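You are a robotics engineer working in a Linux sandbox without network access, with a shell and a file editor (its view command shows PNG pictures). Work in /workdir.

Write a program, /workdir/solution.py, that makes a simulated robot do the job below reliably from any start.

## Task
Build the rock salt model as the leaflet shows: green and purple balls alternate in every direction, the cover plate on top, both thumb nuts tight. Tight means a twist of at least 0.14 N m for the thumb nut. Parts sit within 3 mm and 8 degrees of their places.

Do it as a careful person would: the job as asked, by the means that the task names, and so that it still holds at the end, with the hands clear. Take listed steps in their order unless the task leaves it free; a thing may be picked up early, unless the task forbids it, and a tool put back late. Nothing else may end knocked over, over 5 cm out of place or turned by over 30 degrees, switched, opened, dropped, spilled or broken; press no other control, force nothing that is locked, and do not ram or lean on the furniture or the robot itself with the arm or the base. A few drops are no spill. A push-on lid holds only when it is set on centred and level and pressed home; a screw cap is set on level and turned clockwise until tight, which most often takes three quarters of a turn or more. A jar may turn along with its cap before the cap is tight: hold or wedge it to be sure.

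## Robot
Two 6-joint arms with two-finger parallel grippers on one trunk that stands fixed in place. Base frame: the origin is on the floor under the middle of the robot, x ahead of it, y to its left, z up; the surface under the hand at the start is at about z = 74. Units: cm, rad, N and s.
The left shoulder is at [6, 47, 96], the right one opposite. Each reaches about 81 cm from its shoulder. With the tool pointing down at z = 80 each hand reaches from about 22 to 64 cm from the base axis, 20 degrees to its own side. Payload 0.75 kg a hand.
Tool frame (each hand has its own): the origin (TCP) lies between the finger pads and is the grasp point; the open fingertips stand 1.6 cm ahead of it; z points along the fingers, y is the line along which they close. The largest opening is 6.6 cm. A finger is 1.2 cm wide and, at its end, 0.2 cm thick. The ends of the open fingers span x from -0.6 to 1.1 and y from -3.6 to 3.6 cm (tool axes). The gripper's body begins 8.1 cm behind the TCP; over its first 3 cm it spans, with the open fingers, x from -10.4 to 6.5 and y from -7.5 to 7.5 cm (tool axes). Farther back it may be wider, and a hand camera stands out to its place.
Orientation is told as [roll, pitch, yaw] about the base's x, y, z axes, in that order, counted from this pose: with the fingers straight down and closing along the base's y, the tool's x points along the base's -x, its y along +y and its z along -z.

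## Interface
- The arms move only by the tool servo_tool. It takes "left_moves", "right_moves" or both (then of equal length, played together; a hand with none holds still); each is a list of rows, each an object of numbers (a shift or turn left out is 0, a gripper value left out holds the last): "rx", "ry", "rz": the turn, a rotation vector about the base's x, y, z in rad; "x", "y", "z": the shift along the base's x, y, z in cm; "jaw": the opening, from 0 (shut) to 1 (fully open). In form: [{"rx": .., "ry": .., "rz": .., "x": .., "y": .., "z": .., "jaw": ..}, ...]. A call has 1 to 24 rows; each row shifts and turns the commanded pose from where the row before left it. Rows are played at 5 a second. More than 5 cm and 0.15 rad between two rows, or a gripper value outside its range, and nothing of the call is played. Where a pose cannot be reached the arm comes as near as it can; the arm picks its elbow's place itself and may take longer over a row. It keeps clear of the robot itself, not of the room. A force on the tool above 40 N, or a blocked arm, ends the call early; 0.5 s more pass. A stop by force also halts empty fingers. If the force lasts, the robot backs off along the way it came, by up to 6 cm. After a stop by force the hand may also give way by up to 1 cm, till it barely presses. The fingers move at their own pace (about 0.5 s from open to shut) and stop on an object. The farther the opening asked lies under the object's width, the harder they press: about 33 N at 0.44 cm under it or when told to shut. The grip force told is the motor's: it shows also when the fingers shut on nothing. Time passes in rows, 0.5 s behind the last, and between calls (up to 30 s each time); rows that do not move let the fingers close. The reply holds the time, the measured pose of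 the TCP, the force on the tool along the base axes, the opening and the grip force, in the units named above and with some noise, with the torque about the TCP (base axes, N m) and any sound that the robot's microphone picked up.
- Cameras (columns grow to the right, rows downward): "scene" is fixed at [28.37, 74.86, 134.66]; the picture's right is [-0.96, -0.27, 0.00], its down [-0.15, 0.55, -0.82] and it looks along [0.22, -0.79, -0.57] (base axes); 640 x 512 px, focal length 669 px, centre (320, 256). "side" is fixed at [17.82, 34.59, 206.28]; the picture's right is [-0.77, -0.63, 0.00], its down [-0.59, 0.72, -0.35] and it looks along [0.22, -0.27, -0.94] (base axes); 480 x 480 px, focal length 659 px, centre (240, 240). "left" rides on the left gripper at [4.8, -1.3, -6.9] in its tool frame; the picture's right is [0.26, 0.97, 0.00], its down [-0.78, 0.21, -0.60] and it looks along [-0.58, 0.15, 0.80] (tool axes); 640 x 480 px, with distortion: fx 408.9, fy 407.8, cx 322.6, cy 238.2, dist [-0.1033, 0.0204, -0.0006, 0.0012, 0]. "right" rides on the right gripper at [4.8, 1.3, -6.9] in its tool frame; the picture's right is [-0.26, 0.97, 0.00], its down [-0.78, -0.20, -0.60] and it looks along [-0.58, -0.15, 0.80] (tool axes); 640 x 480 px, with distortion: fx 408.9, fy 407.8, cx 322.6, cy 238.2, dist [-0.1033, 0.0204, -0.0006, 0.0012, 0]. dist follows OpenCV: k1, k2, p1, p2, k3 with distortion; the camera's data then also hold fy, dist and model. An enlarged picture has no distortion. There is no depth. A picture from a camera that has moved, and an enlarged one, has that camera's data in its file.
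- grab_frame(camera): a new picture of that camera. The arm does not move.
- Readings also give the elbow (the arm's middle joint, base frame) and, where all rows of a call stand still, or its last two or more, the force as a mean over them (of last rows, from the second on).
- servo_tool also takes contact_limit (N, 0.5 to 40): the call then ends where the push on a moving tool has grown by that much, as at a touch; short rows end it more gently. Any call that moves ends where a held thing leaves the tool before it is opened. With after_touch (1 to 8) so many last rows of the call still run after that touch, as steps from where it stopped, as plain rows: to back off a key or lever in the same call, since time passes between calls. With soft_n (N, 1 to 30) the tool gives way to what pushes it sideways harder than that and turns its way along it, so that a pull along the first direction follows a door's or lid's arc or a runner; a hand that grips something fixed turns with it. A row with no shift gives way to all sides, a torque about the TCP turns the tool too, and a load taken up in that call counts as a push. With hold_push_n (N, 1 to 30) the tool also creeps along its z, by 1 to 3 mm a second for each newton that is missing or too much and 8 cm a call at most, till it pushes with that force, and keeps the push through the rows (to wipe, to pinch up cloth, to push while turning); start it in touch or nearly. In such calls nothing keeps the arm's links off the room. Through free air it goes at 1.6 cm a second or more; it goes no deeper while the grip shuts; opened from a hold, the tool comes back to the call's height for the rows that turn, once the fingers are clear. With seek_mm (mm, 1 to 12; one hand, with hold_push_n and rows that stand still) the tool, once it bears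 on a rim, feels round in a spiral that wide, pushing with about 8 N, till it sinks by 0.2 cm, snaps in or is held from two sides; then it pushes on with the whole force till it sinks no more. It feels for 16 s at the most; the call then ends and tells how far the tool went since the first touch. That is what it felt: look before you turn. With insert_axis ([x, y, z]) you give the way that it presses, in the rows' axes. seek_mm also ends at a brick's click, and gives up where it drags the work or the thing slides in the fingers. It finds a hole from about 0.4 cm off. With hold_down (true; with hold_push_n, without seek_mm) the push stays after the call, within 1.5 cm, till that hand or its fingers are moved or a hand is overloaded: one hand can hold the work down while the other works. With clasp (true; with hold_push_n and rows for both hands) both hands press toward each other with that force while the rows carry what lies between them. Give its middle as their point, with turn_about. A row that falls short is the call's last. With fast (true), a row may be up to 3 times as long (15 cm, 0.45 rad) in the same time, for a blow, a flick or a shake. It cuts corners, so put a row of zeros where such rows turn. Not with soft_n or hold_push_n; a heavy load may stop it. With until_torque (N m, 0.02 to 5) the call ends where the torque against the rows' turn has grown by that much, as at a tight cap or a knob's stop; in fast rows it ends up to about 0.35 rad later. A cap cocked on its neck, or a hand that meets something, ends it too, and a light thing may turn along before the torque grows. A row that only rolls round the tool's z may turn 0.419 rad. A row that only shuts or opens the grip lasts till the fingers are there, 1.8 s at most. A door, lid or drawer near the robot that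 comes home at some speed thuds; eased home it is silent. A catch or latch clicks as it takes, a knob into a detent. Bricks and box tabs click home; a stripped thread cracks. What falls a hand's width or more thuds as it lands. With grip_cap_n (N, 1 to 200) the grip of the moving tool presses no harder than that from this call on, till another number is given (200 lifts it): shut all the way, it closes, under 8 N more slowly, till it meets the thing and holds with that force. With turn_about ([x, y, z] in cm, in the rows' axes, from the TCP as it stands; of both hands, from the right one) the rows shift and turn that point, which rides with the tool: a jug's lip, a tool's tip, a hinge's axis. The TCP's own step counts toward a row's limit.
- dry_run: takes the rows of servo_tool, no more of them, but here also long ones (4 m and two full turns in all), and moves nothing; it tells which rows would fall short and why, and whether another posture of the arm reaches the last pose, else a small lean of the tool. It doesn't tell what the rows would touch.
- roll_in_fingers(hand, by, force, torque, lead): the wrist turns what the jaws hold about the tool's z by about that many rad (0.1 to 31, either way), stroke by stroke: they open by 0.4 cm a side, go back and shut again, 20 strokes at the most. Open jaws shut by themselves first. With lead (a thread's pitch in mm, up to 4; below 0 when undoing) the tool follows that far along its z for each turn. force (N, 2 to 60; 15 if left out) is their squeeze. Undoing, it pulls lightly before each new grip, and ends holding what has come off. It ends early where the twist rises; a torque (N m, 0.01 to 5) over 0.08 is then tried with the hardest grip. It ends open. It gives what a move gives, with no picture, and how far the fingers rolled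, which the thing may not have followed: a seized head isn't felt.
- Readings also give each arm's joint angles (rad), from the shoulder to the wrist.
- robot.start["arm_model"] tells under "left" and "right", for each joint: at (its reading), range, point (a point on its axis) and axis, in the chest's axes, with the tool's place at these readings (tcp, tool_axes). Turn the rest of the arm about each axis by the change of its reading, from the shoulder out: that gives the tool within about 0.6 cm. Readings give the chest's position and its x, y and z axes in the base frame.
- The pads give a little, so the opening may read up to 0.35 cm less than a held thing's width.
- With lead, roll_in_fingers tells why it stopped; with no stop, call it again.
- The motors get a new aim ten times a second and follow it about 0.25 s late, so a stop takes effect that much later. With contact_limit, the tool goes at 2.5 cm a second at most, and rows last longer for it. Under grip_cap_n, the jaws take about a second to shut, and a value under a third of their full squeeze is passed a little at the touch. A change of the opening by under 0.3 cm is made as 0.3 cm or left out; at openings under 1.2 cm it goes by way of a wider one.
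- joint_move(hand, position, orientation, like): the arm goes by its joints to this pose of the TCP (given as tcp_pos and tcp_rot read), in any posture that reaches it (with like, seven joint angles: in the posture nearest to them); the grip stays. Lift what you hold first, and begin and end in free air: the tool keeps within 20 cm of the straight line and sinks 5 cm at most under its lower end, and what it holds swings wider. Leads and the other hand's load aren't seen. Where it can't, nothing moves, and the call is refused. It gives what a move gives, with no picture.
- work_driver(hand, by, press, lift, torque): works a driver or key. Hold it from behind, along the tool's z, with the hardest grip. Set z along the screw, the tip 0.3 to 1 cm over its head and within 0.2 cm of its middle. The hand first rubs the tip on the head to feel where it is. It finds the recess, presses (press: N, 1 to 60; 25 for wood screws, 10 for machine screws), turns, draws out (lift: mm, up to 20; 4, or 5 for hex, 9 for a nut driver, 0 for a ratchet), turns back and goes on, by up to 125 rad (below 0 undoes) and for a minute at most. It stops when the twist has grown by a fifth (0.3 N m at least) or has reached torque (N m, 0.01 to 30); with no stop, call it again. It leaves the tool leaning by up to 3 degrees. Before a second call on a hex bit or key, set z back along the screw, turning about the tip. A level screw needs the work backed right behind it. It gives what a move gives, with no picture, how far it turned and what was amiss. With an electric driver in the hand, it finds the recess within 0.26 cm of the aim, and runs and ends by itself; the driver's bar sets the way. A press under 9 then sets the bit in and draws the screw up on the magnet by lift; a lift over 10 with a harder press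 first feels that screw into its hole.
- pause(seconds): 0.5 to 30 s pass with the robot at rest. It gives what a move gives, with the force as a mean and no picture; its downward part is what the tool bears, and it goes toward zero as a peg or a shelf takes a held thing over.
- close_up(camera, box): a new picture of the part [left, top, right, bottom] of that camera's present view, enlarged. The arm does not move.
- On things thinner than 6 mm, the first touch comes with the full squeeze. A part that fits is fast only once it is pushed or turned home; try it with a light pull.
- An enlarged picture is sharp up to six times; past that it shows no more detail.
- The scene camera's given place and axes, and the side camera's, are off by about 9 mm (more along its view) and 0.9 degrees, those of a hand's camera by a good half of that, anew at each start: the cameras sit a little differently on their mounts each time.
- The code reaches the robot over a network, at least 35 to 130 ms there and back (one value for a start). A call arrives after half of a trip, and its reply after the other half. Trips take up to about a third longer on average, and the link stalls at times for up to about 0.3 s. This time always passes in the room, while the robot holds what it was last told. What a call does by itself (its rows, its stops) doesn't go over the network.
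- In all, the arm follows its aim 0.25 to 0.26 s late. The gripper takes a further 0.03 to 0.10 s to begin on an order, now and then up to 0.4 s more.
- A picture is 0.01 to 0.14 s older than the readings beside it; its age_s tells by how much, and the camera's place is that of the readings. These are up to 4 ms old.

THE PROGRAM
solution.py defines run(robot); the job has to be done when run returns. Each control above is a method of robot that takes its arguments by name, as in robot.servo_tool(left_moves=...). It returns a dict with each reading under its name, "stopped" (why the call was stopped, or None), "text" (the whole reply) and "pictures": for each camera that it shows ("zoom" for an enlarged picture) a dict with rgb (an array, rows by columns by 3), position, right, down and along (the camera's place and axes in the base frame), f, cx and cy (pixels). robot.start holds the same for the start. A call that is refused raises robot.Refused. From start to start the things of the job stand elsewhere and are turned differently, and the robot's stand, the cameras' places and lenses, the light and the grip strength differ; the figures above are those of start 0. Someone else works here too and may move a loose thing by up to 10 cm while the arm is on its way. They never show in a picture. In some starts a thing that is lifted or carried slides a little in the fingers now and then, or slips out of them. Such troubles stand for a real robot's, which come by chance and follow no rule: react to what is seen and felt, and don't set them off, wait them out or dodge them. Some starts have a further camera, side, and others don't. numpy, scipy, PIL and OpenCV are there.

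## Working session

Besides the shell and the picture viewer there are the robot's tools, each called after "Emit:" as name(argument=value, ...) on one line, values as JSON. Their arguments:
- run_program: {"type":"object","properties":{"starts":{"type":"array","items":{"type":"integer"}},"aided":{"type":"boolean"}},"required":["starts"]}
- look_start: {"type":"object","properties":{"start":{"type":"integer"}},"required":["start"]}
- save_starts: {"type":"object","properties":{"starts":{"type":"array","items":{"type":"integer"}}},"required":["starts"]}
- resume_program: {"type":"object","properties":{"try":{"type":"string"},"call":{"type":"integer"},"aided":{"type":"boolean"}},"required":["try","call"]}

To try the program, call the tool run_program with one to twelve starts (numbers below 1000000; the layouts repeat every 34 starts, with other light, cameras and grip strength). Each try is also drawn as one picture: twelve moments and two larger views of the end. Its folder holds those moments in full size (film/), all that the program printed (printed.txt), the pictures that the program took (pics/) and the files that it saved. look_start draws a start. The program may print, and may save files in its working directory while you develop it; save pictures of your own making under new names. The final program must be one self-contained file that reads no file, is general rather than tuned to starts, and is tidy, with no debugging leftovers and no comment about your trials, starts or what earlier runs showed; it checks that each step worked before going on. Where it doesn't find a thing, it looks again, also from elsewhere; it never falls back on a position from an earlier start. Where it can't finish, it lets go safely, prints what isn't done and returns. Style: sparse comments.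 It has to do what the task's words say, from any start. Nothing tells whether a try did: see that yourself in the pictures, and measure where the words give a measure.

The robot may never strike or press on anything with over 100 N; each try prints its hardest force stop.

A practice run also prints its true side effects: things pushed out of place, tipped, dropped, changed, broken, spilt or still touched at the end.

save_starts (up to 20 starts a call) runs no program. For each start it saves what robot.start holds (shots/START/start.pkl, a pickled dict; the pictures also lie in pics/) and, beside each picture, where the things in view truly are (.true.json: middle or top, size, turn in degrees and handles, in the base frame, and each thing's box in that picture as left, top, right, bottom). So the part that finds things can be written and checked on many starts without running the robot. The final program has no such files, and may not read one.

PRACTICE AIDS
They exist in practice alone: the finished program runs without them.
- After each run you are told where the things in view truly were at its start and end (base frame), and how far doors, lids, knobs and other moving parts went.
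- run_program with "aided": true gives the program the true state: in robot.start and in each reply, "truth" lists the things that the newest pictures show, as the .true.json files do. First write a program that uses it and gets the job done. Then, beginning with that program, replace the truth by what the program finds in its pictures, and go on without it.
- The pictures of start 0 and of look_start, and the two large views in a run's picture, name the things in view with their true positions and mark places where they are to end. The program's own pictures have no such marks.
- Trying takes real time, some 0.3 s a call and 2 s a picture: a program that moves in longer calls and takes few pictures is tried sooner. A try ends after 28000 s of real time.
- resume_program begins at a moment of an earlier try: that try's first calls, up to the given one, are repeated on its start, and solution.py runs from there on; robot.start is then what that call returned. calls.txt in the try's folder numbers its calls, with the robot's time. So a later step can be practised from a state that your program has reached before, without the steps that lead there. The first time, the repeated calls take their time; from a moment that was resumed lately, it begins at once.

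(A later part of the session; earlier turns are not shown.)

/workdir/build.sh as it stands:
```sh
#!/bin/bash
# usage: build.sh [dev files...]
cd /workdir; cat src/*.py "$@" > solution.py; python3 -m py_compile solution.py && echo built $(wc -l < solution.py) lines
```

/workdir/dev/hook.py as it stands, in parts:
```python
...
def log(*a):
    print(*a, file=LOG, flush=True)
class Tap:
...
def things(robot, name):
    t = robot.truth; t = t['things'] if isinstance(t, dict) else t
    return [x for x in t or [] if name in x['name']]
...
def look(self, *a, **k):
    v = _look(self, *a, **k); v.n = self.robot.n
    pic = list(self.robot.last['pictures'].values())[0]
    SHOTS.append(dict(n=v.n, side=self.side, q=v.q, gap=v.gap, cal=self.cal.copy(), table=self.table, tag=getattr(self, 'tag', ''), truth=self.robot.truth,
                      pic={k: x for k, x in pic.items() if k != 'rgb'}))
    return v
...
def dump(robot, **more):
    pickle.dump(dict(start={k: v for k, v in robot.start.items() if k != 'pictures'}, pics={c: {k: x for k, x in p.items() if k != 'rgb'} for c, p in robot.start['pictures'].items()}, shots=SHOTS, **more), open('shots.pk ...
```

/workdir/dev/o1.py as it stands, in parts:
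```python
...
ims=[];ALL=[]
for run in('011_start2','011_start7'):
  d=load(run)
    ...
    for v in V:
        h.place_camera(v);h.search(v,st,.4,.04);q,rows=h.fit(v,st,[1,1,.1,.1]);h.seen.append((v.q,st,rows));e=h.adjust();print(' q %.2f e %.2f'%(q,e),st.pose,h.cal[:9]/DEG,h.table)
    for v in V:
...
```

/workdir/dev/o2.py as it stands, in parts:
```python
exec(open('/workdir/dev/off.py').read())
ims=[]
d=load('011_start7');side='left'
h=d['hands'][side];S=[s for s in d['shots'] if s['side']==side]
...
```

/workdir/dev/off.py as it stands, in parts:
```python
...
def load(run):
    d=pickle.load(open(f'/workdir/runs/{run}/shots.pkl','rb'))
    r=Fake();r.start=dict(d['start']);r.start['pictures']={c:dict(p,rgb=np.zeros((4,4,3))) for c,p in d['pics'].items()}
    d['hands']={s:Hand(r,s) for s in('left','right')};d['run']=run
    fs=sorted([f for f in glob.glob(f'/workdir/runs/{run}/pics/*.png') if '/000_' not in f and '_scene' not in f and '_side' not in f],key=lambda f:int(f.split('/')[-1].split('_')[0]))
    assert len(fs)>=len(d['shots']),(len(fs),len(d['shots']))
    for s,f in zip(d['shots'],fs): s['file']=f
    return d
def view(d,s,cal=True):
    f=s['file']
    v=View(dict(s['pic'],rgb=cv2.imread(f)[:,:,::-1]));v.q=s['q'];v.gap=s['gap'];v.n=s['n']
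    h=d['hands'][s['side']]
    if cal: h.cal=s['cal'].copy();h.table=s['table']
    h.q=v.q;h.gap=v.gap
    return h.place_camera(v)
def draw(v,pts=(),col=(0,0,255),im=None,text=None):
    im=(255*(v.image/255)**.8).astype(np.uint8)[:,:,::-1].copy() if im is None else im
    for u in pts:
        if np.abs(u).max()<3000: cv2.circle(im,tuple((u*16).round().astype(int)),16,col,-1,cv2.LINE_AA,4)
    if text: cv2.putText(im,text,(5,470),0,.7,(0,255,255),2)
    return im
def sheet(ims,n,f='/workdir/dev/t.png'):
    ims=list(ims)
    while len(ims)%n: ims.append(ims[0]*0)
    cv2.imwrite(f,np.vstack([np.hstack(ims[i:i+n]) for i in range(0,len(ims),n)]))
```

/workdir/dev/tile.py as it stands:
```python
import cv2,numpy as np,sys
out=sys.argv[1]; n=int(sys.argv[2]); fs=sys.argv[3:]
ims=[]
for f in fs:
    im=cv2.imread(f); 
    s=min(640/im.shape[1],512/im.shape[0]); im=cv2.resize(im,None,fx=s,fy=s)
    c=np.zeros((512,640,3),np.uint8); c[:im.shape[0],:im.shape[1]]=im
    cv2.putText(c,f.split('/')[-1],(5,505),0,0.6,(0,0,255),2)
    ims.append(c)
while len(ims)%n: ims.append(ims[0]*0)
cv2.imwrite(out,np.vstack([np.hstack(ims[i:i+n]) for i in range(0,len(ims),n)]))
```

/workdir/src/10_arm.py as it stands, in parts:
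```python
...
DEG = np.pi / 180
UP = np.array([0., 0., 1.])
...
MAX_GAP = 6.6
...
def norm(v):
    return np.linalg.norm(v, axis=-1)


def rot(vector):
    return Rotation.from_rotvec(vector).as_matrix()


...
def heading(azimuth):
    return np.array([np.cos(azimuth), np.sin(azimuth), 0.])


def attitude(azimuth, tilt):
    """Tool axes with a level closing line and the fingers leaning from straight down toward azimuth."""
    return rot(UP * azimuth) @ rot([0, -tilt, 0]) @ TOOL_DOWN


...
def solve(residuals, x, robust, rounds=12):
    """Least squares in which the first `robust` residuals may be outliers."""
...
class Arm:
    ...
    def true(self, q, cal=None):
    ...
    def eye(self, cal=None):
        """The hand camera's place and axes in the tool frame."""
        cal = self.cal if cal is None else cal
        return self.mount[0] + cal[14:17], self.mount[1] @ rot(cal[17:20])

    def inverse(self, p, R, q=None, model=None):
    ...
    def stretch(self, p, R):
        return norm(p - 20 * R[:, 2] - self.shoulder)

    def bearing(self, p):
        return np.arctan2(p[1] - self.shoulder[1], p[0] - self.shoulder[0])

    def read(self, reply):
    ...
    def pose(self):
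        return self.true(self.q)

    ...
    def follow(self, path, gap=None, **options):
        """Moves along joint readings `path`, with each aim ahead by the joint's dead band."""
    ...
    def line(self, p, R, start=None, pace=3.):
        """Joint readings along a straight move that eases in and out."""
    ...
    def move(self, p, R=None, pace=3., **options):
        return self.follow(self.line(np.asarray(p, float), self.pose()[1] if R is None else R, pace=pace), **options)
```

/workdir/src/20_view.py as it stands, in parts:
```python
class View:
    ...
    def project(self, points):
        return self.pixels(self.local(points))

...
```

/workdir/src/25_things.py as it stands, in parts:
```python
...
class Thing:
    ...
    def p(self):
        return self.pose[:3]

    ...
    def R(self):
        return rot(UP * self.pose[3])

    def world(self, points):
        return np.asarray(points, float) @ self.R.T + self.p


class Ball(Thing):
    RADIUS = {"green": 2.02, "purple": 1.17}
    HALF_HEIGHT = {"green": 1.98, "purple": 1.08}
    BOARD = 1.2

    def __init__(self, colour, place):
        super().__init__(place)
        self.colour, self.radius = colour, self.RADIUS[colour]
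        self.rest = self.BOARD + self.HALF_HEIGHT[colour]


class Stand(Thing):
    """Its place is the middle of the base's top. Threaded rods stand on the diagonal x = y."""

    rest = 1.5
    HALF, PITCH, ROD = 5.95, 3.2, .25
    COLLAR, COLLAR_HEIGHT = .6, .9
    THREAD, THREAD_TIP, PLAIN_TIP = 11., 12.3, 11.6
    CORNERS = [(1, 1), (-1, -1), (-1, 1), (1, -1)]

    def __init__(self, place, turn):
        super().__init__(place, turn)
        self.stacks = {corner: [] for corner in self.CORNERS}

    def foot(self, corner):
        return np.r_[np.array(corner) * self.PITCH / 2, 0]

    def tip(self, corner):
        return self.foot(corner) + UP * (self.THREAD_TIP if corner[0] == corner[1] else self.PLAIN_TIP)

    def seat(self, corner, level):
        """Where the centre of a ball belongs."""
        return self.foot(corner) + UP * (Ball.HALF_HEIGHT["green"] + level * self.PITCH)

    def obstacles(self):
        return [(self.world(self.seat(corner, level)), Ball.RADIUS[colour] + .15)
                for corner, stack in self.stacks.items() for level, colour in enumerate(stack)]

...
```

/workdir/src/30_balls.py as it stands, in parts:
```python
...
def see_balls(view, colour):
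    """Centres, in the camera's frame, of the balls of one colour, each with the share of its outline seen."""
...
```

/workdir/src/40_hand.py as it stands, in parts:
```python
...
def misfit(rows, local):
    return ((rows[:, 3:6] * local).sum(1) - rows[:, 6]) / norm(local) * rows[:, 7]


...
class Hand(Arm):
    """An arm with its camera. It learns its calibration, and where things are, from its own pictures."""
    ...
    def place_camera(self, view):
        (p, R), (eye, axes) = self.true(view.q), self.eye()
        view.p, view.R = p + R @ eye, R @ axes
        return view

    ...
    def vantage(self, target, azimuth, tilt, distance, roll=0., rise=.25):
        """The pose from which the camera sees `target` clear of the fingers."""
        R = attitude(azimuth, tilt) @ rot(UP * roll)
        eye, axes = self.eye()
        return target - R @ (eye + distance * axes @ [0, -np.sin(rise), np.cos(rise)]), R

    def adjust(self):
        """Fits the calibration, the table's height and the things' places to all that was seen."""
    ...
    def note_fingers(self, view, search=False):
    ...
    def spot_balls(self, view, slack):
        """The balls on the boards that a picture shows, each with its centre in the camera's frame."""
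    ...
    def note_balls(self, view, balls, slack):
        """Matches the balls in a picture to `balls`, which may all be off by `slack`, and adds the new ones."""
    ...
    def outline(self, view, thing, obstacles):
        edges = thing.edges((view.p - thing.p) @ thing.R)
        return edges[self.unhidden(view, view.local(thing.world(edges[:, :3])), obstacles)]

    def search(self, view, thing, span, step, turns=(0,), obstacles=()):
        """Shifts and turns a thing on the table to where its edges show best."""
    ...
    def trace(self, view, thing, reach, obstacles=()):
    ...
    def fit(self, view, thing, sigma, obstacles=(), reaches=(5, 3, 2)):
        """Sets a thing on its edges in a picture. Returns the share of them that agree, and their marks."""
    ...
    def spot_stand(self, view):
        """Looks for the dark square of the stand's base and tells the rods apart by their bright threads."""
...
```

View /workdir/dev/t.png

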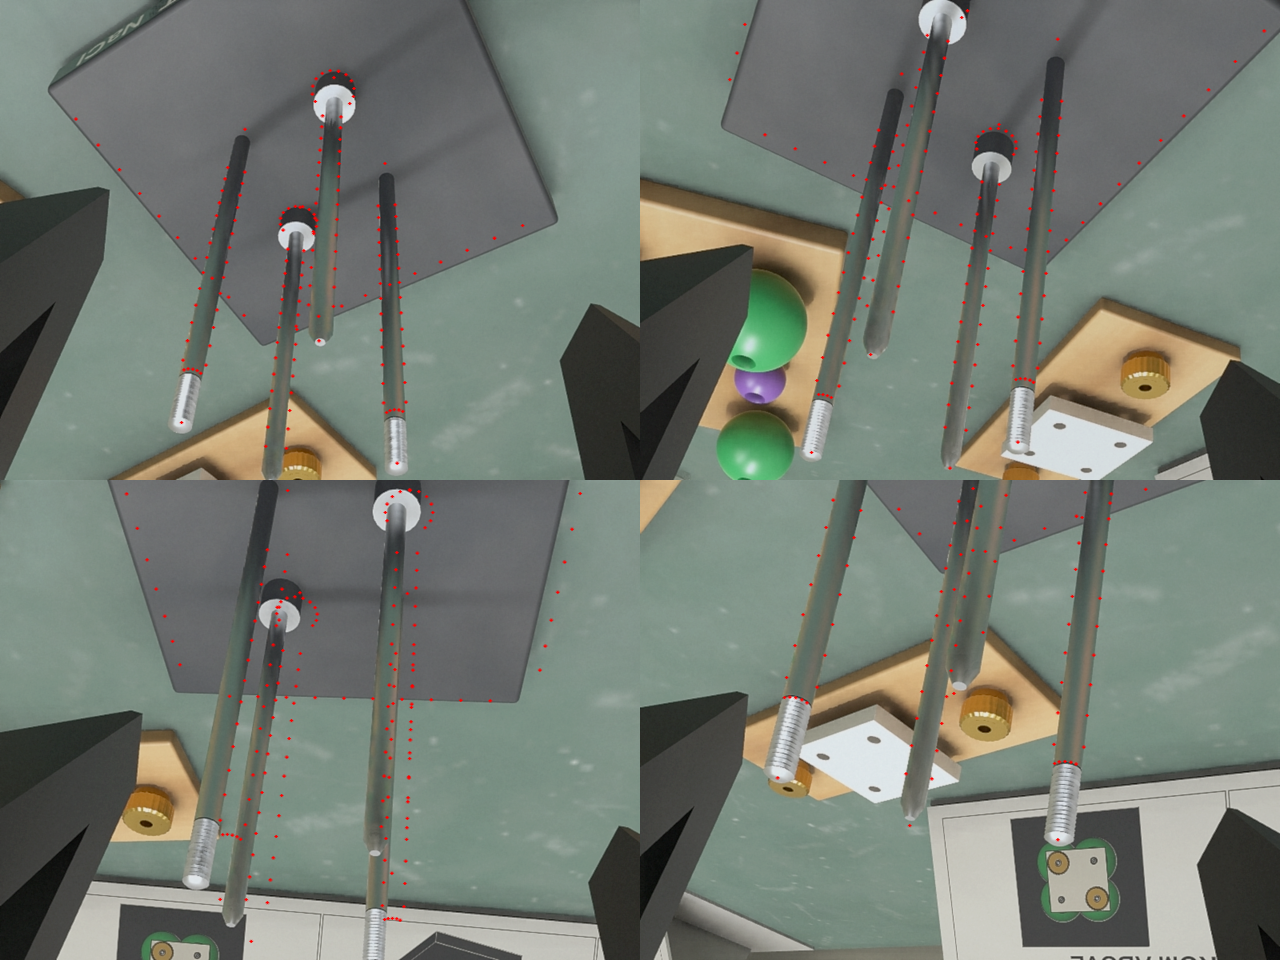

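```bash
cd /workdir; cat > dev/o3.py <<'E'
exec(open('/workdir/dev/off.py').read())
Stand.rest=2.;Stand.THREAD=10.55;Stand.THREAD_TIP=11.8;Stand.PLAIN_TIP=11.1;Stand.COLLAR=.55
names=['rest','HALF','PITCH','ROD','COLLAR','COLLAR_HEIGHT','THREAD']
sets=[]
for run in('011_start2','011_start7'):
  d=load(run)
  for side in('left','right'):
    h=d['hands'][side];S=[s for s in d['shots'] if s['side']==side];balls=[]
    for s in S:
        if s['tag']=='cal':
            v=view(d,s,False);h.note_fingers(v,not h.seen)
            if s is not S[0]: h.note_balls(v,balls,4)
            h.adjust()
    V=[view(d,s,False) for s in S if s['tag']=='stand']
    sc,st=h.spot_stand(V[0]);h.search(V[0],st,.6,.1,np.arange(-4,5)*DEG);n0=len(h.seen)
    for v in V:
        h.place_camera(v);h.search(v,st,.2,.03);q,rows=h.fit(v,st,[1,1,.1,.1]);h.seen.append((v.q,st,rows));e=h.adjust()
    print(' q %.2f e %.2f'%(q,e),st.pose,h.cal[:9]/DEG,h.table)
    sets.append((h,st,V,n0,balls))
def geo(P,g,g0):
    P=P.copy();G=dict(zip(names,g));H=dict(zip(names,g0))
    base=np.abs(P[:,2])<1e-6;P[base,:2]*=G['HALF']/H['HALF']
    c=np.sign(P[:,:2])*H['PITCH']/2;r=P[:,:2]-c;col=np.abs(P[:,2]-H['COLLAR_HEIGHT'])<1e-6;th=np.abs(P[:,2]-H['THREAD'])<1e-6
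    Q=c*G['PITCH']/H['PITCH']+r*np.where(col,G['COLLAR']/H['COLLAR'],G['ROD']/H['ROD'])[:,None];P[~base,:2]=Q[~base]
    P[col,2]=G['COLLAR_HEIGHT'];P[th,2]=G['THREAD'];return P
for it in range(3):
  out=[]
  for h,st,V,n0,balls in sets:
    del h.seen[n0:]
    for v in V: h.seen.append((v.q,st,h.trace(h.place_camera(v),st,3)[0]))
    g0=np.array([getattr(Stand,n) for n in names]);T=balls+[st];Q=np.array([s[0] for s in h.seen]);n=sum(len(s[2]) for s in h.seen)
    def res(x):
        cal=x[:20];tab=x[20];g=x[21:28];sc=x[28:30];poses=x[30:].reshape(-1,4);p,R=h.true(Q,cal);eye,ax=h.eye(cal);E=[]
        for i,(q,t,rows) in enumerate(h.seen):
            P=rows[:,:3]
            if t is st: P=geo(P,g,g0)
            elif t: rows=rows.copy();rows[:,6]*=1+sc[int(t.colour=='green')]
            if t: po=poses[T.index(t)];P=(P@rot(UP*po[3]).T+po[:3]-p[i])@R[i]
            E.append(misfit(rows,(P-eye)@ax))
        return np.r_[np.concatenate(E),cal/h.CAL_SIGMA,(tab-74)/.5,(poses[:,2]-tab-np.array([b.rest for b in balls]+[g[0]]))/.03,poses[:,3]/10,(g-g0)/1,sc/.1]
    x=solve(res,np.r_[h.cal,h.table,g0,0,0,np.concatenate([t.pose for t in T])],n,6)
    h.cal=x[:20];h.table=x[20]
    for t,po in zip(T,x[30:].reshape(-1,4)): t.pose=po
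    out.append(x[21:28]);print(np.round(x[21:30],3).tolist(),'%.2f'%np.median(abs(res(x)[:n])),h.cal[:9]/DEG,h.cal[9:12],h.cal[12:14]/DEG,st.pose,'%.2f'%h.table)
  for n_,g in zip(names,np.mean(out,0)): setattr(Stand,n_,g)
h,st,V,n0,balls=sets[2]
sheet([draw(v,h.place_camera(v).project(st.world(np.r_[h.outline(v,st,())[:,:3],[st.tip(c) for c in st.CORNERS],[st.foot(c) for c in st.CORNERS]]))) for v in (V[3],V[7],V[9],V[11])],2)
E
python3 dev/o3.py
```

```text
 q 0.64 e 0.58 [51.97  1.5  75.06  0.01] [ 0.06  3.23 -1.63 -1.92 -0.99  0.17 -0.64 -0.31  1.15] 73.00013913636171
 q 0.71 e 0.69 [52.23  0.65 76.51 -0.  ] [ 0.07  0.77 -0.77 -0.9  -1.11 -1.   -0.53 -0.48 -0.02] 74.54685562094026
 q 0.70 e 0.59 [50.84  0.89 76.84  0.  ] [ 0.03 -0.78  0.33  0.51  1.37 -1.15 -0.2  -0.93 -0.04] 74.89853647032172
 q 0.65 e 0.61 [49.63  2.29 76.58  0.02] [ 0.04  0.96 -0.85  4.06  3.68 -5.14 -1.12 -0.93  0.31] 74.61890559870547
[2.249, 5.939, 3.184, 0.234, 0.528, 0.875, 10.455, 0.033, 0.021] 0.46 [ 0.02  2.41 -0.93 -1.91 -0.89  0.   -0.48 -0.56  0.79] [ 0.   -0.    0.29] [-0.35  0.08] [51.87  1.61 75.43  0.01] 73.18
[1.725, 6.022, 3.356, 0.241, 0.594, 0.984, 10.758, 0.004, -0.01] 0.25 [ 0.    0.94 -0.2  -0.83 -2.6  -0.37 -0.41  0.14 -0.03] [-0.    0.    0.05] [ 0.01 -0.26] [52.59  0.79 75.59 -0.  ] 73.87
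[1.685, 5.962, 3.328, 0.242, 0.585, 0.981, 10.734, 0.002, -0.009] 0.23 [ 0.   -0.43  0.67  0.44  0.11 -1.09  0.06 -0.18 -0.15] [-0.    0.   -0.04] [-0.22  0.13] [51.01  0.86 75.79 -0.  ] 74.11
[1.729, 6.004, 3.352, 0.242, 0.6, 0.983, 10.737, 0.0, -0.013] 0.22 [ 0.01  0.69 -0.37  4.03  2.06 -4.72 -0.64 -0.04  0.16] [-0.    0.    0.04] [0.3  0.27] [49.88  2.47 75.61  0.02] 73.89
[2.367, 6.009, 3.235, 0.229, 0.563, 0.893, 10.697, 0.031, 0.019] 0.49 [ 0.02  2.99 -1.13 -1.82 -0.68  0.07 -1.14 -0.41  0.5 ] [0.   0.   0.28] [-0.25 -0.14] [51.87  1.62 75.58  0.01] 73.21
[1.723, 6.016, 3.366, 0.241, 0.612, 0.991, 10.765, 0.007, -0.008] 0.22 [ 0.    1.07 -0.1  -0.78 -2.68 -0.21 -0.49  0.06  0.  ] [-0.    0.    0.07] [-0.05 -0.4 ] [52.62  0.8  75.54 -0.  ] 73.82
[1.699, 5.968, 3.333, 0.242, 0.602, 1.02, 10.736, 0.003, -0.008] 0.22 [ 0.   -0.34  0.66  0.44  0.06 -1.11 -0.02 -0.15 -0.11] [-0.    0.   -0.02] [-0.24  0.15] [51.01  0.86 75.76  0.  ] 74.06
[1.758, 6.014, 3.364, 0.24, 0.614, 0.996, 10.759, 0.005, -0.009] 0.21 [ 0.02  0.83 -0.36  4.01  1.93 -4.78 -0.7  -0.1   0.28] [-0.    0.    0.09] [0.32 0.33] [49.9   2.52 75.52  0.02] 73.76
[2.457, 6.024, 3.267, 0.228, 0.592, 0.926, 10.732, 0.027, 0.015] 0.52 [ 0.02  3.69 -1.48 -1.8  -0.38 -0.02 -1.84 -0.22  0.1 ] [ 0.   -0.    0.29] [-0.21 -0.19] [51.87  1.61 75.66  0.01] 73.20
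[1.724, 6.017, 3.366, 0.241, 0.614, 0.998, 10.771, 0.007, -0.007] 0.22 [ 0.01  1.11 -0.16 -0.79 -2.69 -0.22 -0.49  0.11  0.05] [-0.    0.    0.07] [-0.02 -0.4 ] [52.62  0.81 75.53 -0.  ] 73.81
[1.677, 5.965, 3.332, 0.242, 0.602, 1.016, 10.728, 0.003, -0.009] 0.22 [ 0.   -0.57  0.75  0.43  0.05 -1.14  0.19 -0.22 -0.12] [-0.    0.   -0.04] [-0.26  0.17] [51.    0.86 75.78 -0.  ] 74.10
[1.758, 6.015, 3.366, 0.24, 0.615, 0.992, 10.759, 0.006, -0.008] 0.21 [ 0.02  0.76 -0.34  4.    1.92 -4.78 -0.64 -0.13  0.3 ] [-0.    0.    0.09] [0.32 0.34] [49.91  2.53 75.51  0.02] 73.75
```

```bash
cd /workdir; sed -i 's/^Stand.rest=2.;.*/Stand.rest=1.72;Stand.HALF=6.;Stand.PITCH=3.35;Stand.ROD=.242;Stand.THREAD=10.75;Stand.THREAD_TIP=12.05;Stand.PLAIN_TIP=11.3;Stand.COLLAR=.61;Stand.COLLAR_HEIGHT=1./' dev/o3.py; python3 dev/o3.py | cut -c1-190 | sed -n '1,4p;13,16p'
```

```text
 q 0.96 e 0.31 [52.07  1.5  75.63  0.01] [ 0.07  0.47 -0.13 -1.63 -0.35 -0.19 -0.51  0.16 -0.24] 73.96795044415015
 q 0.85 e 0.26 [52.56  0.8  75.56 -0.  ] [ 0.03  1.11 -0.26 -0.79 -2.58 -0.26 -0.51  0.14  0.01] 73.84676466760821
 q 0.85 e 0.25 [51.06  0.85 75.75  0.  ] [-0.02 -0.37  0.76  0.41 -0.06 -1.15 -0.02 -0.16 -0.12] 74.02981502142991
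 q 0.87 e 0.24 [49.86  2.51 75.53  0.02] [ 0.04  0.52 -0.3   4.01  2.04 -4.77 -0.51 -0.21  0.28] 73.81806601426567
[1.669, 5.999, 3.371, 0.245, 0.6, 0.981, 10.727, 0.013, 0.0] 0.27 [ 0.04  0.41 -0.03 -1.63 -0.46 -0.18 -0.38  0.16 -0.22] [ 0.   -0.   -0.01] [-0.01 -0.16] [52.13  1.52 75.69  0.01] 74.02
[1.728, 6.016, 3.369, 0.243, 0.614, 0.997, 10.768, 0.007, -0.007] 0.23 [ 0.01  1.08 -0.13 -0.79 -2.7  -0.24 -0.47  0.1   0.04] [-0.    0.    0.07] [-0.   -0.41] [52.61  0.81 75.55 -0.  ] 73.
[1.675, 5.965, 3.334, 0.242, 0.603, 1.014, 10.732, 0.003, -0.009] 0.22 [ 0.01 -0.59  0.77  0.43  0.07 -1.14  0.22 -0.26 -0.12] [-0.    0.   -0.04] [-0.26  0.18] [51.    0.85 75.78 -0.  ] 74.
[1.742, 6.02, 3.371, 0.241, 0.616, 0.999, 10.775, 0.007, -0.007] 0.21 [ 0.02  0.71 -0.32  3.99  1.89 -4.83 -0.56 -0.18  0.36] [-0.   0.   0.1] [0.32 0.38] [49.91  2.55 75.47  0.02] 73.72
```

View /workdir/dev/t.png

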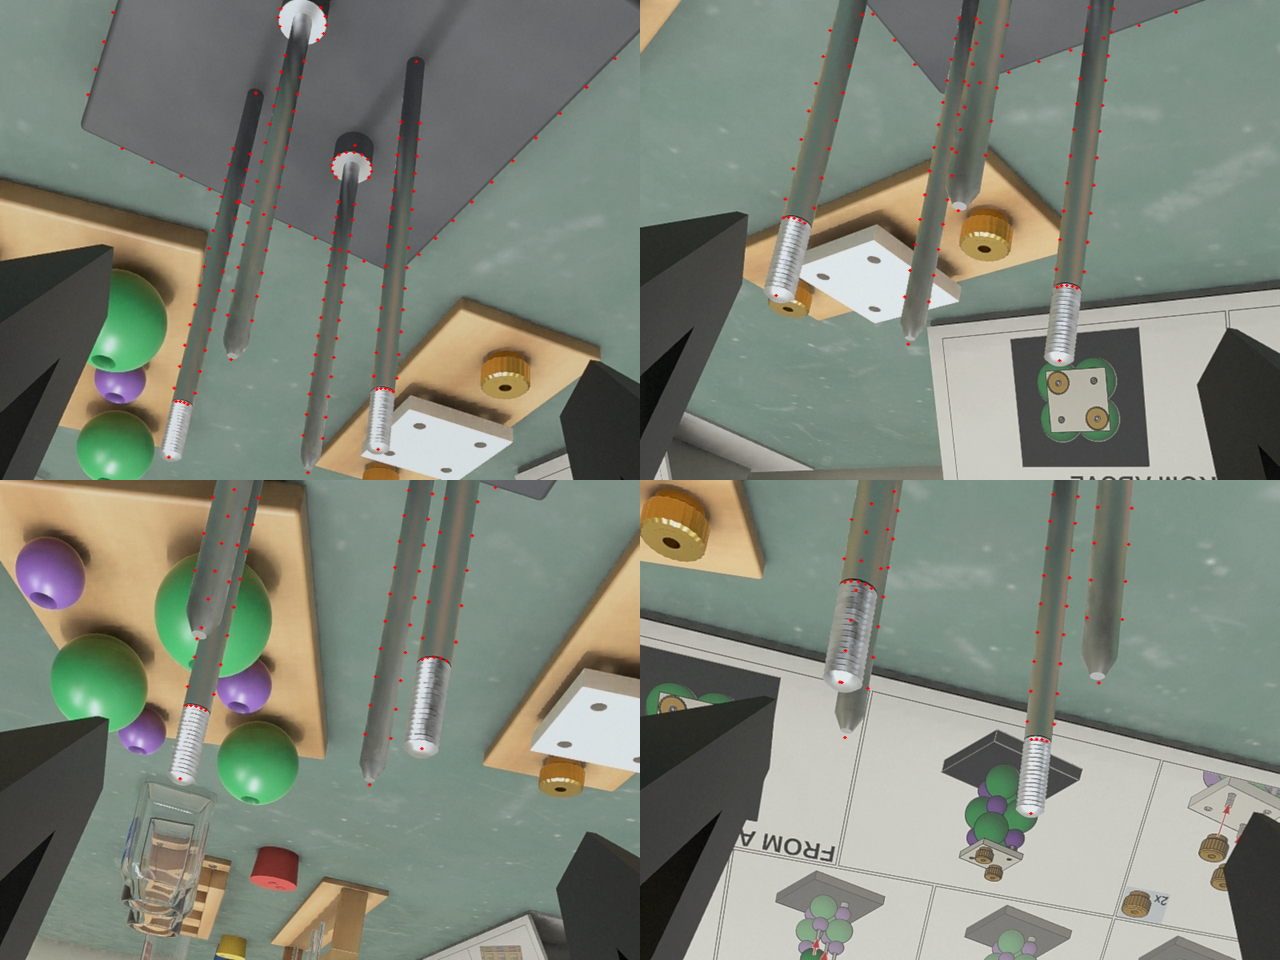

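```bash
cd /workdir; python3 - <<'E'
s=open('src/25_things.py').read()
s=s.replace("rest = 1.5\n    HALF, PITCH, ROD = 5.95, 3.2, .25\n    COLLAR, COLLAR_HEIGHT = .6, .9\n    THREAD, THREAD_TIP, PLAIN_TIP = 11., 12.3, 11.6","rest = 1.7\n    HALF, PITCH, ROD = 6., 3.355, .243\n    COLLAR, COLLAR_HEIGHT = .605, 1.\n    THREAD, THREAD_TIP, PLAIN_TIP = 10.75, 12.05, 11.22")
s=s.replace('RADIUS = {"green": 2.02, "purple": 1.17}','RADIUS = {"green": 2.02, "purple": 1.18}')
open('src/25_things.py','w').write(s)
E
cat > dev/e2.py <<'E'


def travel(hand, p, R, safe=92., **kw):
    p0, R0 = hand.pose(); path = []
    q = hand.q
    if p0[2] < safe - 1:
        path += hand.line(np.r_[p0[:2], safe], R0, q); q = path[-1]
    path += hand.line(np.r_[p[:2], max(p[2], safe)], R, q, 4.5); q = path[-1]
    if p[2] < safe: path += hand.line(p, R, q)
    hand.follow(path, **kw)

def calibrate(hand):
    balls = []
    hand.tag = 'cal'
    v = hand.look(); hand.note_fingers(v, True); hand.adjust()
    own = [b for b, _ in hand.spot_balls(hand.place_camera(v), 5) if b.p[1] * hand.sign > 0]
    centre = np.mean([b.p for b in own], 0); centre[2] = 77
    for i, (az, tilt, roll, d) in enumerate([(0, 5, 0, 27), (25, 15, -25, 24), (0, 35, 0, 20), (-30, 30, 25, 22), (-20, 5, -25, 21), (35, 35, 25, 22)]):
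        p, R = hand.vantage(centre, hand.bearing(centre) + az * DEG, tilt * DEG, d, roll * DEG)
        travel(hand, p, R, 84)
        v = hand.look(); hand.note_fingers(v); hand.note_balls(v, balls, 4 if i < 3 else 2)
        e = hand.adjust()
        centre = np.mean([b.p for b in balls if b.p[1] * hand.sign > 0], 0)
    hand.balls = [b for b in balls if b.p[1] * hand.sign > 0]; hand.centre = centre
    S = np.array([51.5, 1, 76.]); st = None
    hand.tag = 'stand'
    for az, tilt, d, z in [(0, 15, 25, 3), (-25, 25, 20, 5), (0, 32, 14, 9), (-45, 40, 13, 10), (40, 40, 13, 10)]:
        p, R = hand.vantage(S + UP * z, hand.bearing(S) + az * DEG, tilt * DEG, d)
        p[2] = max(p[2], 90.5)
        travel(hand, p, R, 90); v = hand.look()
        if st is None:
            sc, st = hand.spot_stand(v); hand.search(v, st, .6, .1, np.arange(-4, 5) * DEG)
        hand.search(v, st, .3, .03); q, rows = hand.fit(v, st, [1, 1, .1, .1]); hand.seen.append((v.q, st, rows)); e = hand.adjust(); S = st.p
        log(' stand q %.2f e %.2f' % (q, e), st.pose)
    hand.stand = st
    log(hand.side, len(balls), 'err %.2f' % e, hand.cal[:9] / DEG, hand.cal[9:12], hand.cal[14:17], '%.2f' % hand.table)

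def park(h):
    travel(h, np.r_[h.centre[:2] - 6 * heading(h.bearing(h.centre))[:2], 92], attitude(h.bearing(h.centre), .45))

def settle(h, point, goal, R, tol=.07, ztol=.25):
    for i in range(8):
        p0, R0 = h.pose(); e = p0 + R0 @ point - goal
        if norm(e[:2]) < tol and abs(e[2]) < ztol: break
        q = h.inverse(goal - R @ point, R)
        if i % 3 == 2:
            back = h.inverse(goal - R @ point + UP * .8 - .5 * R[:, 2] + .3 * R[:, 1], R)
            h.follow([back] + h.line(goal - R @ point, R, back, .5))
        else:
            h.follow([q])
    log('  settle', i, e)

def held(h, v, colour, guess):
    eye, axes = h.eye()
    found = [(eye + axes @ c, s) for c, s in see_balls(v, colour)]
    found = [f for f in found if norm(f[0] - guess) < 1.5]
    return found[0] if found else (None, 0)

def tb(robot, p):
    t = min(things(robot, 'ball'), key=lambda t: norm(t['centre'] - p)); return t['centre'], t['tilt']

def ball_job(h, colour, corner):
    robot = h.robot; st = h.stand
    ball = min([b for b in h.balls if b.colour == colour], key=lambda b: norm(b.p - h.shoulder))
    h.balls.remove(ball)
    tilt = 31 * DEG
    grip = np.array([.3, 0, .95 if colour == 'purple' else .5])
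    R = attitude(h.bearing(ball.p), tilt)
    h.tag = 'hover'
    travel(h, ball.p - R @ grip + UP * 4.5 - 1.5 * R[:, 2], R, 84 if h.pose()[0][1] * h.sign > 12 else 91, gap=2 * ball.radius + 1.3)
    v = h.look()
    found = [(b, c) for b, c in h.spot_balls(v, 1) if b.colour == colour]
    b, c = min(found, key=lambda f: norm(f[0].p - ball.p))
    log(h.side, colour, 'hover: seen-est', b.p - ball.p)
    h.move(ball.p - R @ grip, R, 1.5)
    settle(h, grip, ball.p, R, .12, .15)
    h.tag = 'grasp'
    v = h.look(); log('  before', held(h, v, colour, grip), h.pose()[1].T @ (ball.p - h.pose()[0]))
    h.read(robot.servo_tool(**{h.side + '_moves': [{'jaw': 0}]}, grip_cap_n=20))
    v = h.look(); log('  closed', held(h, v, colour, grip), h.gap, h.reply[h.side + '_grip_force'], tb(robot, ball.p))
    h.move(h.pose()[0] + UP * 3, R, 1.2)
    tip = st.world(st.tip(corner)); R = attitude(h.bearing(tip), tilt)
    goal = tip + UP * (Ball.HALF_HEIGHT[colour] + 1.2)
    travel(h, goal - R @ grip, R, 92.)
    h.tag = 'over'
    v = h.look(); g, s = held(h, v, colour, grip); p0, R0 = h.pose()
    before = st.pose.copy()
    q, rows = h.fit(v, st, [.2, .2, .03, .01], st.obstacles() + [(p0 + R0 @ g, ball.radius + .1)])
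    log('  over', g, s, 'q %.2f' % q, len(rows), st.pose - before, tb(robot, goal))
    tip = st.world(st.tip(corner)); st.pose = before
    goal = tip + UP * (Ball.HALF_HEIGHT[colour] + .4)
    settle(h, g, goal, R)
    v = h.look(); log('  aligned', tb(robot, goal))
    goal = tip - UP * (.2 if colour == 'green' else .6)
    h.move(goal - R @ g, R, .6)
    p0, R0 = h.pose(); h.tag = 'in'
    v = h.look(); log('  inserted', p0 + R0 @ g - goal, held(h, v, colour, grip), h.force, tb(robot, goal))
    h.read(robot.servo_tool(**{h.side + '_moves': [{'jaw': (2 * ball.radius + .8) / MAX_GAP}]}))
    h.tag = 'out'
    v = h.look(); log('  released', held(h, v, colour, grip), tb(robot, st.world(st.seat(corner, len(st.stacks[corner])))), h.reply['text'][-200:] if 'thud' in h.reply['text'] else '')
    st.stacks[corner].append(colour)
    h.move(h.pose()[0] + UP * 4 - R[:, 2], R)

def build_balls(robot):
    hands = {s: Hand(robot, s) for s in ('left', 'right')}
    for h in hands.values():
        calibrate(h); park(h)
    hands['right'].stand.stacks = hands['left'].stand.stacks
    for level in range(3):
        for threaded in ((False, True) if level == 0 else (True, False) if level == 1 else (False, True)):
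            for corner in Stand.CORNERS[:2] if threaded else Stand.CORNERS[2:]:
                h = hands['left' if corner[1] > 0 else 'right']
                ball_job(h, 'green' if threaded == (level != 1) else 'purple', corner); park(h)
    return hands

def run(robot):
    robot = Tap(robot)
    try: build_balls(robot)
    finally: dump(robot)
    print(robot.n, robot.time)
E
./build.sh dev/hook.py dev/e2.py
```

```text
built 790 lines
```

Emit:
run_program(starts=[7], aided=true)

```text
start 7: the program crashed; ended at 109 s after 85 calls; force stops 0; side effects: none; picture: runs/012_start7/film.png
truly, at the start (base frame, cm): sodium ball middle [50.5, -18.2, 76.3], turned -76.0 degrees; sodium ball middle [45.9, -25.5, 76.3], turned -76.0 degrees; chloride ball middle [51.9, -24.0, 77.2], turned -76.0 degrees; chloride ball middle [49.0, -12.4, 77.2], turned -76.0 degrees; sodium ball middle [43.0, -13.9, 76.3], turned -76.0 degrees; sodium ball middle [55.6, 18.2, 76.3], turned -55.0 degrees; chloride ball middle [44.5, -19.7, 77.2], turned -76.0 degrees; chloride ball middle [52.2, 23.1, 77.2], turned -55.0 degrees; sodium ball middle [50.6, 14.7, 76.3], turned -55.0 degrees; sodium ball middle [47.1, 19.5, 76.3], turned -55.0 degrees; chloride ball middle [48.7, 28.0, 77.2], turned -55.0 degrees; chloride ball middle [43.6, 24.4, 77.2], turned -55.0 degrees; cover plate middle [65.7, -14.2, 76.0], turned -84.0 degrees; thumb nut middle [65.0, -7.8, 75.5], turned 96.0 degrees; thumb nut middle [66.4, -20.6, 75.5], turned 96.0 degrees; peg board middle [49.6, 21.3, 75.1], turned -55.0 degrees
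truly, at the end (base frame, cm): sodium ball middle [51.7, -17.7, 76.3], turned -70.0 degrees; sodium ball middle [47.9, -25.4, 76.3], turned -50.0 degrees; chloride ball middle [53.7, -23.4, 77.2], turned -70.0 degrees; chloride ball middle [49.6, -12.0, 77.2], turned -70.0 degrees; sodium ball middle [43.8, -14.2, 76.3], turned -70.0 degrees; sodium ball middle [55.7, 18.2, 76.3], turned -54.0 degrees; chloride ball middle [45.8, -19.8, 77.2], turned -70.0 degrees; chloride ball middle [52.2, 23.1, 77.2], turned -54.0 degrees; sodium ball middle [50.7, 14.6, 76.3], turned -54.0 degrees; sodium ball middle [49.8, 2.7, 77.8], turned -65.0 degrees; chloride ball middle [48.7, 27.9, 77.2], turned -54.0 degrees; chloride ball middle [43.7, 24.3, 77.2], turned -54.0 degrees; cover plate middle [65.7, -14.2, 76.0], turned -84.0 degrees; thumb nut middle [65.0, -7.8, 75.5], turned 96.0 degrees; thumb nut middle [66.4, -20.6, 75.5], turned 96.0 degrees; peg board middle [48.7, -18.8, 75.1], turned -70.0 degrees
Traceback (most recent call last):
  File "solution.py", line 788, in run
    try: build_balls(robot)
         ~~~~~~~~~~~^^^^^^^
  File "solution.py", line 783, in build_balls
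    ball_job(h, 'green' if threaded == (level != 1) else 'purple', corner); park(h)
    ~~~~~~~~^^^^^^^^^^^^^^^^^^^^^^^^^^^^^^^^^^^^^^^^^^^^^^^^^^^^^^^^^^^^^^
  File "solution.py", line 758, in ball_job
    q, rows = h.fit(v, st, [.2, .2, .03, .01], st.obstacles() + [(p0 + R0 @ g, ball.radius + .1)])
                                                                       ~~~^~~
ValueError: matmul: Input operand 1 does not have enough dimensions (has 0, gufunc core with signature (n?,k),(k,m?)->(n?,m?) requires 1)
```

```bash
cd /workdir; cat runs/012_start7/log.txt; python3 dev/tile.py dev/t.png 4 $(ls runs/012_start7/pics/*.png | tail -n 11); python3 -c "
import cv2;a=cv2.imread('dev/t.png');cv2.imwrite('dev/t.png',cv2.resize(a,None,fx=.65,fy=.65,interpolation=cv2.INTER_AREA))"
```

```text
 stand q 0.91 e 0.14 [51.21  0.71 75.79  0.  ]
 stand q 0.91 e 0.17 [51.14  0.75 75.77  0.  ]
 stand q 0.92 e 0.19 [51.08  0.8  75.86  0.  ]
 stand q 0.89 e 0.20 [50.99  0.88 75.89  0.  ]
 stand q 0.79 e 0.21 [51.02  0.85 75.84  0.  ]
left 6 err 0.21 [-0.01 -1.02  0.87  0.51 -0.23 -1.15  0.56 -0.06  0.32] [-0.    0.   -0.05] [ 0.35 -0.58 -0.91] 74.15
 stand q 0.88 e 0.15 [49.91  2.3  75.69  0.  ]
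 stand q 0.82 e 0.18 [49.84  2.31 75.67  0.01]
 stand q 0.83 e 0.18 [49.82  2.33 75.69  0.01]
 stand q 0.88 e 0.19 [49.91  2.45 75.6   0.01]
 stand q 0.74 e 0.22 [49.86  2.43 75.59  0.02]
right 6 err 0.22 [-0.    0.57 -0.11  4.05  2.06 -4.73 -0.6  -0.11 -0.04] [0.   0.   0.04] [ 0.02  0.35 -0.35] 73.89
left purple hover: seen-est [-0.05  0.02  0.09]
  settle 2 [ 0.06 -0.   -0.06]
  before (array([ 0.38, -0.04,  0.69]), np.float64(0.5666666666666667)) [ 0.38 -0.    0.87]
  closed (array([ 0.42, -0.02,  0.65]), np.float64(0.5333333333333333)) 2.22 19.3 ([47.2, 19.6, 76.3], 0)
  over [ 0.41 -0.02  0.67] 0.875 q 0.93 107 [-0.01  0.02 -0.02  0.  ] ([50.1, 2.4, 89.0], 1)
  settle 2 [ 0.02 -0.04 -0.11]
  aligned ([49.9, 2.5, 88.2], 0)
  inserted [-0.03  0.15  0.03] (array([ 0.41, -0.02,  0.65]), np.float64(0.9083333333333333)) [ 0.1 -3.1  3.4] ([49.8, 2.7, 86.2], 1)
  released (None, 0) ([49.8, 2.7, 77.8], 0) 
right purple hover: seen-est [ 0.12 -0.2  -0.14]
  settle 7 [ 0.77 -1.21  0.19]
  before (None, 0) [0.24 1.61 1.03]
  closed (None, 0) 0.0 25.7 ([47.9, -25.4, 76.3], 0)
```

View /workdir/dev/t.png

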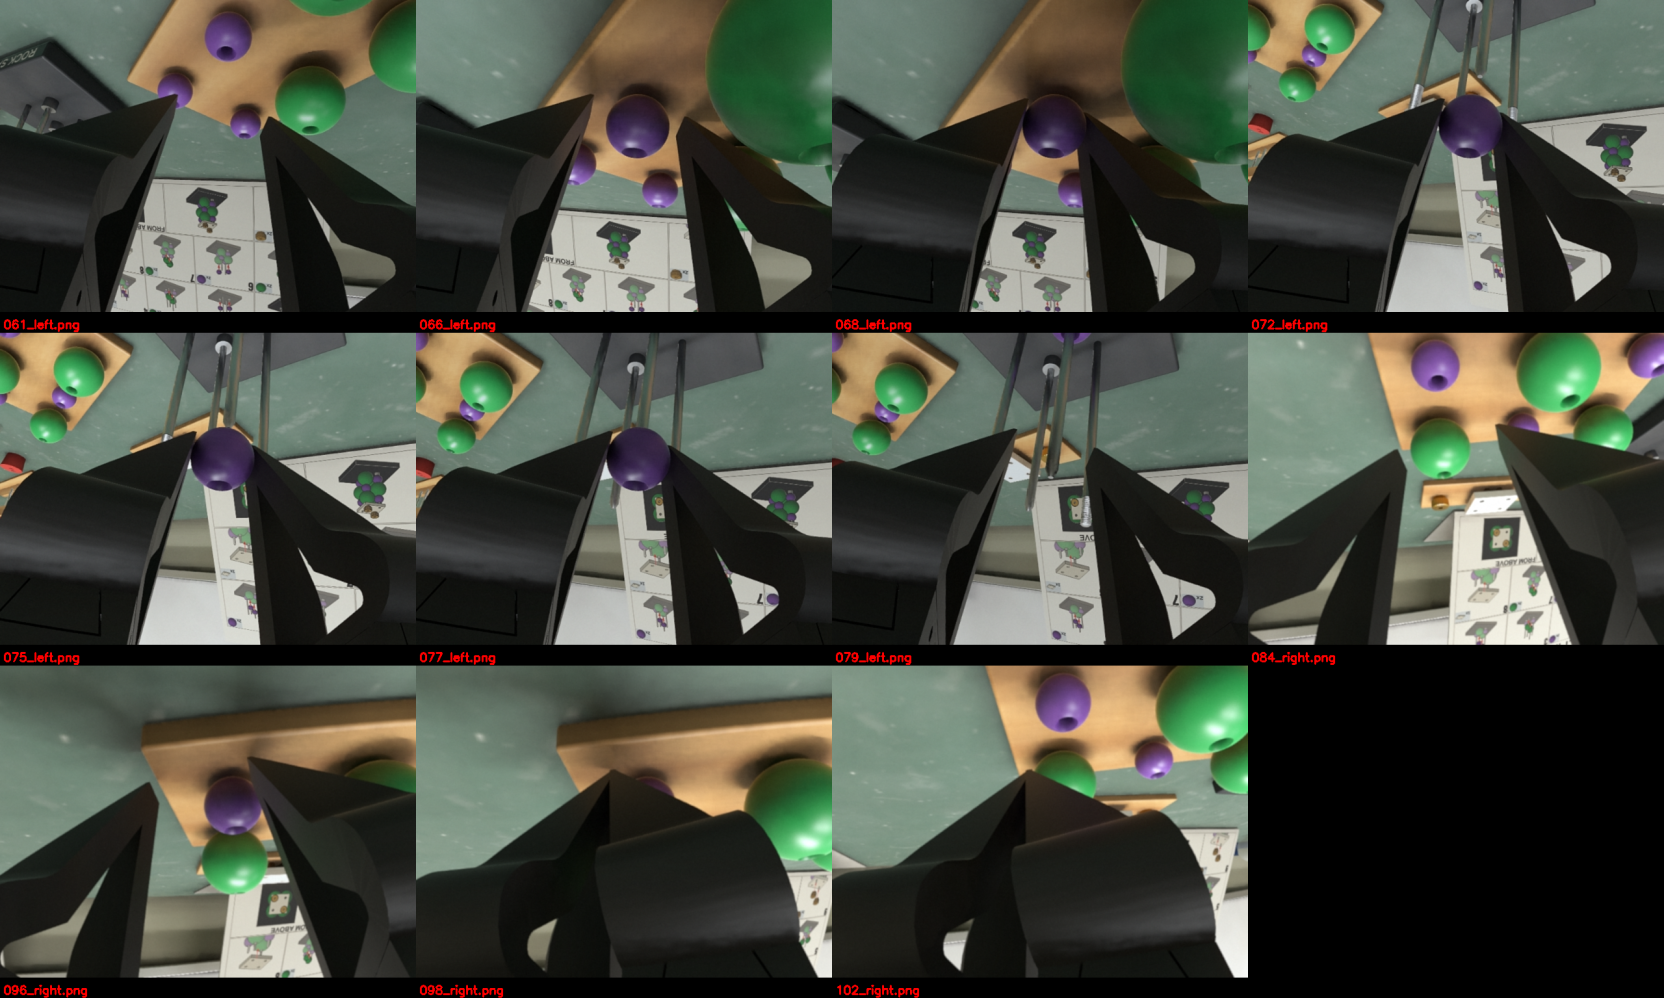

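```bash
cd /workdir; cat > dev/o4.py <<'E'
exec(open('/workdir/dev/off.py').read())
d=load('012_start7')
for s in d['shots'][-11:]: print(s['side'],s['tag'],s['q'])
h=d['hands']['right'];h.cal[:]=0
print('wrist pitch (stretch) by distance / tilt')
for z in(77.2,82,88):
  for D in(38,42,46,50,54,58,62,65,68,72):
    o=[]
    for t in(0,10,15,20,25,30,35,40,45,50):
        p=h.shoulder*[1,1,0]+D*heading(.7)+UP*z;R=attitude(.7,t*DEG)
        q=h.inverse(p,R,np.array([1.0,.3,1.4,0,.5,0]));o.append('%5.2f(%2d)'%(q[4],h.stretch(p,R)) if h.stretch(p,R)<58.9 else '    -    ')
    print(z,D,' '.join(o))
E
python3 dev/o4.py
```

```text
left hover [ 0.6   0.4   1.96 -0.02  0.25  0.02]
left grasp [ 0.6   0.56  1.93 -0.08  0.11  0.1 ]
left grasp [ 0.6   0.56  1.93 -0.11  0.11  0.12]
left over [ 0.8   0.68  1.17 -0.01  0.74  0.02]
left over [ 0.8   0.68  1.2  -0.02  0.71  0.02]
left in [ 0.8   0.7   1.24 -0.01  0.65  0.03]
left out [ 0.8   0.7   1.24 -0.01  0.65  0.03]
right hover [ 0.53  0.28  2.16 -0.13  0.12  0.15]
right grasp [ 0.53  0.47  2.14 -1.75  0.06  1.76]
right grasp [ 0.53  0.47  2.14 -1.75  0.06  1.76]
right over [ 0.49  0.36  2.14 -2.12  0.    2.08]
wrist pitch (stretch) by distance / tilt
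77.2 38  0.70(38)  0.44(34)  0.31(32)  0.17(31)  0.03(29) -0.11(28) -0.27(26) -0.42(25) -0.59(24) -0.75(23)
77.2 42  0.79(42)  0.53(38)  0.39(36)  0.26(35)  0.12(33) -0.03(32) -0.18(30) -0.33(29) -0.48(28) -0.64(27)
77.2 46  0.88(46)  0.62(42)  0.48(40)  0.34(39)  0.20(37)  0.06(36) -0.09(34) -0.23(33) -0.39(32) -0.54(31)
77.2 50  0.99(50)  0.71(46)  0.57(44)  0.43(43)  0.29(41)  0.15(40)  0.01(38) -0.14(37) -0.29(36) -0.44(35)
77.2 54  1.12(54)  0.82(50)  0.68(48)  0.54(47)  0.39(45)  0.25(44)  0.10(42) -0.04(41) -0.19(40) -0.33(39)
77.2 58  1.30(58)  0.96(54)  0.80(52)  0.65(51)  0.50(49)  0.35(48)  0.21(46)  0.06(45) -0.08(44) -0.23(43)
77.2 62     -      1.15(58)  0.96(56)  0.79(55)  0.63(53)  0.48(52)  0.32(50)  0.17(49)  0.03(48) -0.12(47)
77.2 65     -         -         -      0.94(58)  0.75(56)  0.59(55)  0.43(53)  0.27(52)  0.12(51) -0.03(50)
77.2 68     -         -         -         -         -      0.73(58)  0.55(56)  0.38(55)  0.23(54)  0.08(53)
77.2 72     -         -         -         -         -         -         -         -      0.41(58)  0.25(56)
82 38  0.83(38)  0.59(34)  0.46(33)  0.33(31)  0.20(29)  0.06(28) -0.09(26) -0.24(25) -0.40(23) -0.56(22)
82 42  0.91(42)  0.66(38)  0.53(37)  0.40(35)  0.26(33)  0.12(32) -0.02(30) -0.17(29) -0.32(27) -0.48(26)
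82 46  0.99(46)  0.74(42)  0.60(41)  0.47(39)  0.33(37)  0.20(36)  0.05(34) -0.09(33) -0.24(31) -0.39(30)
82 50  1.09(50)  0.82(46)  0.69(45)  0.55(43)  0.41(41)  0.27(40)  0.13(38) -0.01(37) -0.16(35) -0.31(34)
82 54  1.22(54)  0.93(50)  0.79(49)  0.64(47)  0.50(45)  0.36(44)  0.22(42)  0.07(41) -0.07(39) -0.22(38)
82 58  1.40(58)  1.06(54)  0.90(53)  0.75(51)  0.60(49)  0.46(48)  0.31(46)  0.16(45)  0.02(43) -0.13(42)
82 62     -      1.25(58)  1.06(57)  0.89(55)  0.73(53)  0.57(52)  0.42(50)  0.27(49)  0.12(47) -0.02(46)
82 65     -         -         -      1.03(58)  0.84(56)  0.68(55)  0.51(53)  0.36(52)  0.21(50)  0.06(49)
82 68     -         -         -         -         -      0.82(58)  0.63(56)  0.47(55)  0.31(53)  0.16(52)
82 72     -         -         -         -         -         -         -         -      0.49(57)  0.32(56)
88 38  1.01(39)  0.78(36)  0.67(34)  0.54(32)  0.42(31)  0.29(29)  0.15(27)  0.01(26) -0.14(24) -0.29(23)
88 42  1.07(43)  0.84(40)  0.71(38)  0.59(36)  0.46(35)  0.33(33)  0.19(31)  0.05(30) -0.10(28) -0.25(27)
88 46  1.15(47)  0.90(44)  0.77(42)  0.64(40)  0.51(38)  0.38(37)  0.24(35)  0.10(33) -0.04(32) -0.19(31)
88 50  1.24(51)  0.98(47)  0.85(46)  0.71(44)  0.58(42)  0.44(41)  0.30(39)  0.16(37)  0.02(36) -0.13(35)
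88 54  1.37(55)  1.08(51)  0.93(50)  0.79(48)  0.65(46)  0.51(44)  0.37(43)  0.23(41)  0.09(40) -0.06(38)
88 58     -      1.20(55)  1.05(54)  0.89(52)  0.75(50)  0.60(48)  0.46(47)  0.31(45)  0.17(44)  0.02(42)
88 62     -         -      1.21(57)  1.03(56)  0.87(54)  0.71(52)  0.56(51)  0.41(49)  0.26(48)  0.11(46)
88 65     -         -         -         -      0.99(57)  0.81(55)  0.65(54)  0.49(52)  0.34(51)  0.19(49)
88 68     -         -         -         -         -      0.96(58)  0.77(57)  0.59(55)  0.43(54)  0.28(52)
88 72     -         -         -         -         -         -         -         -      0.61(58)  0.43(56)
```

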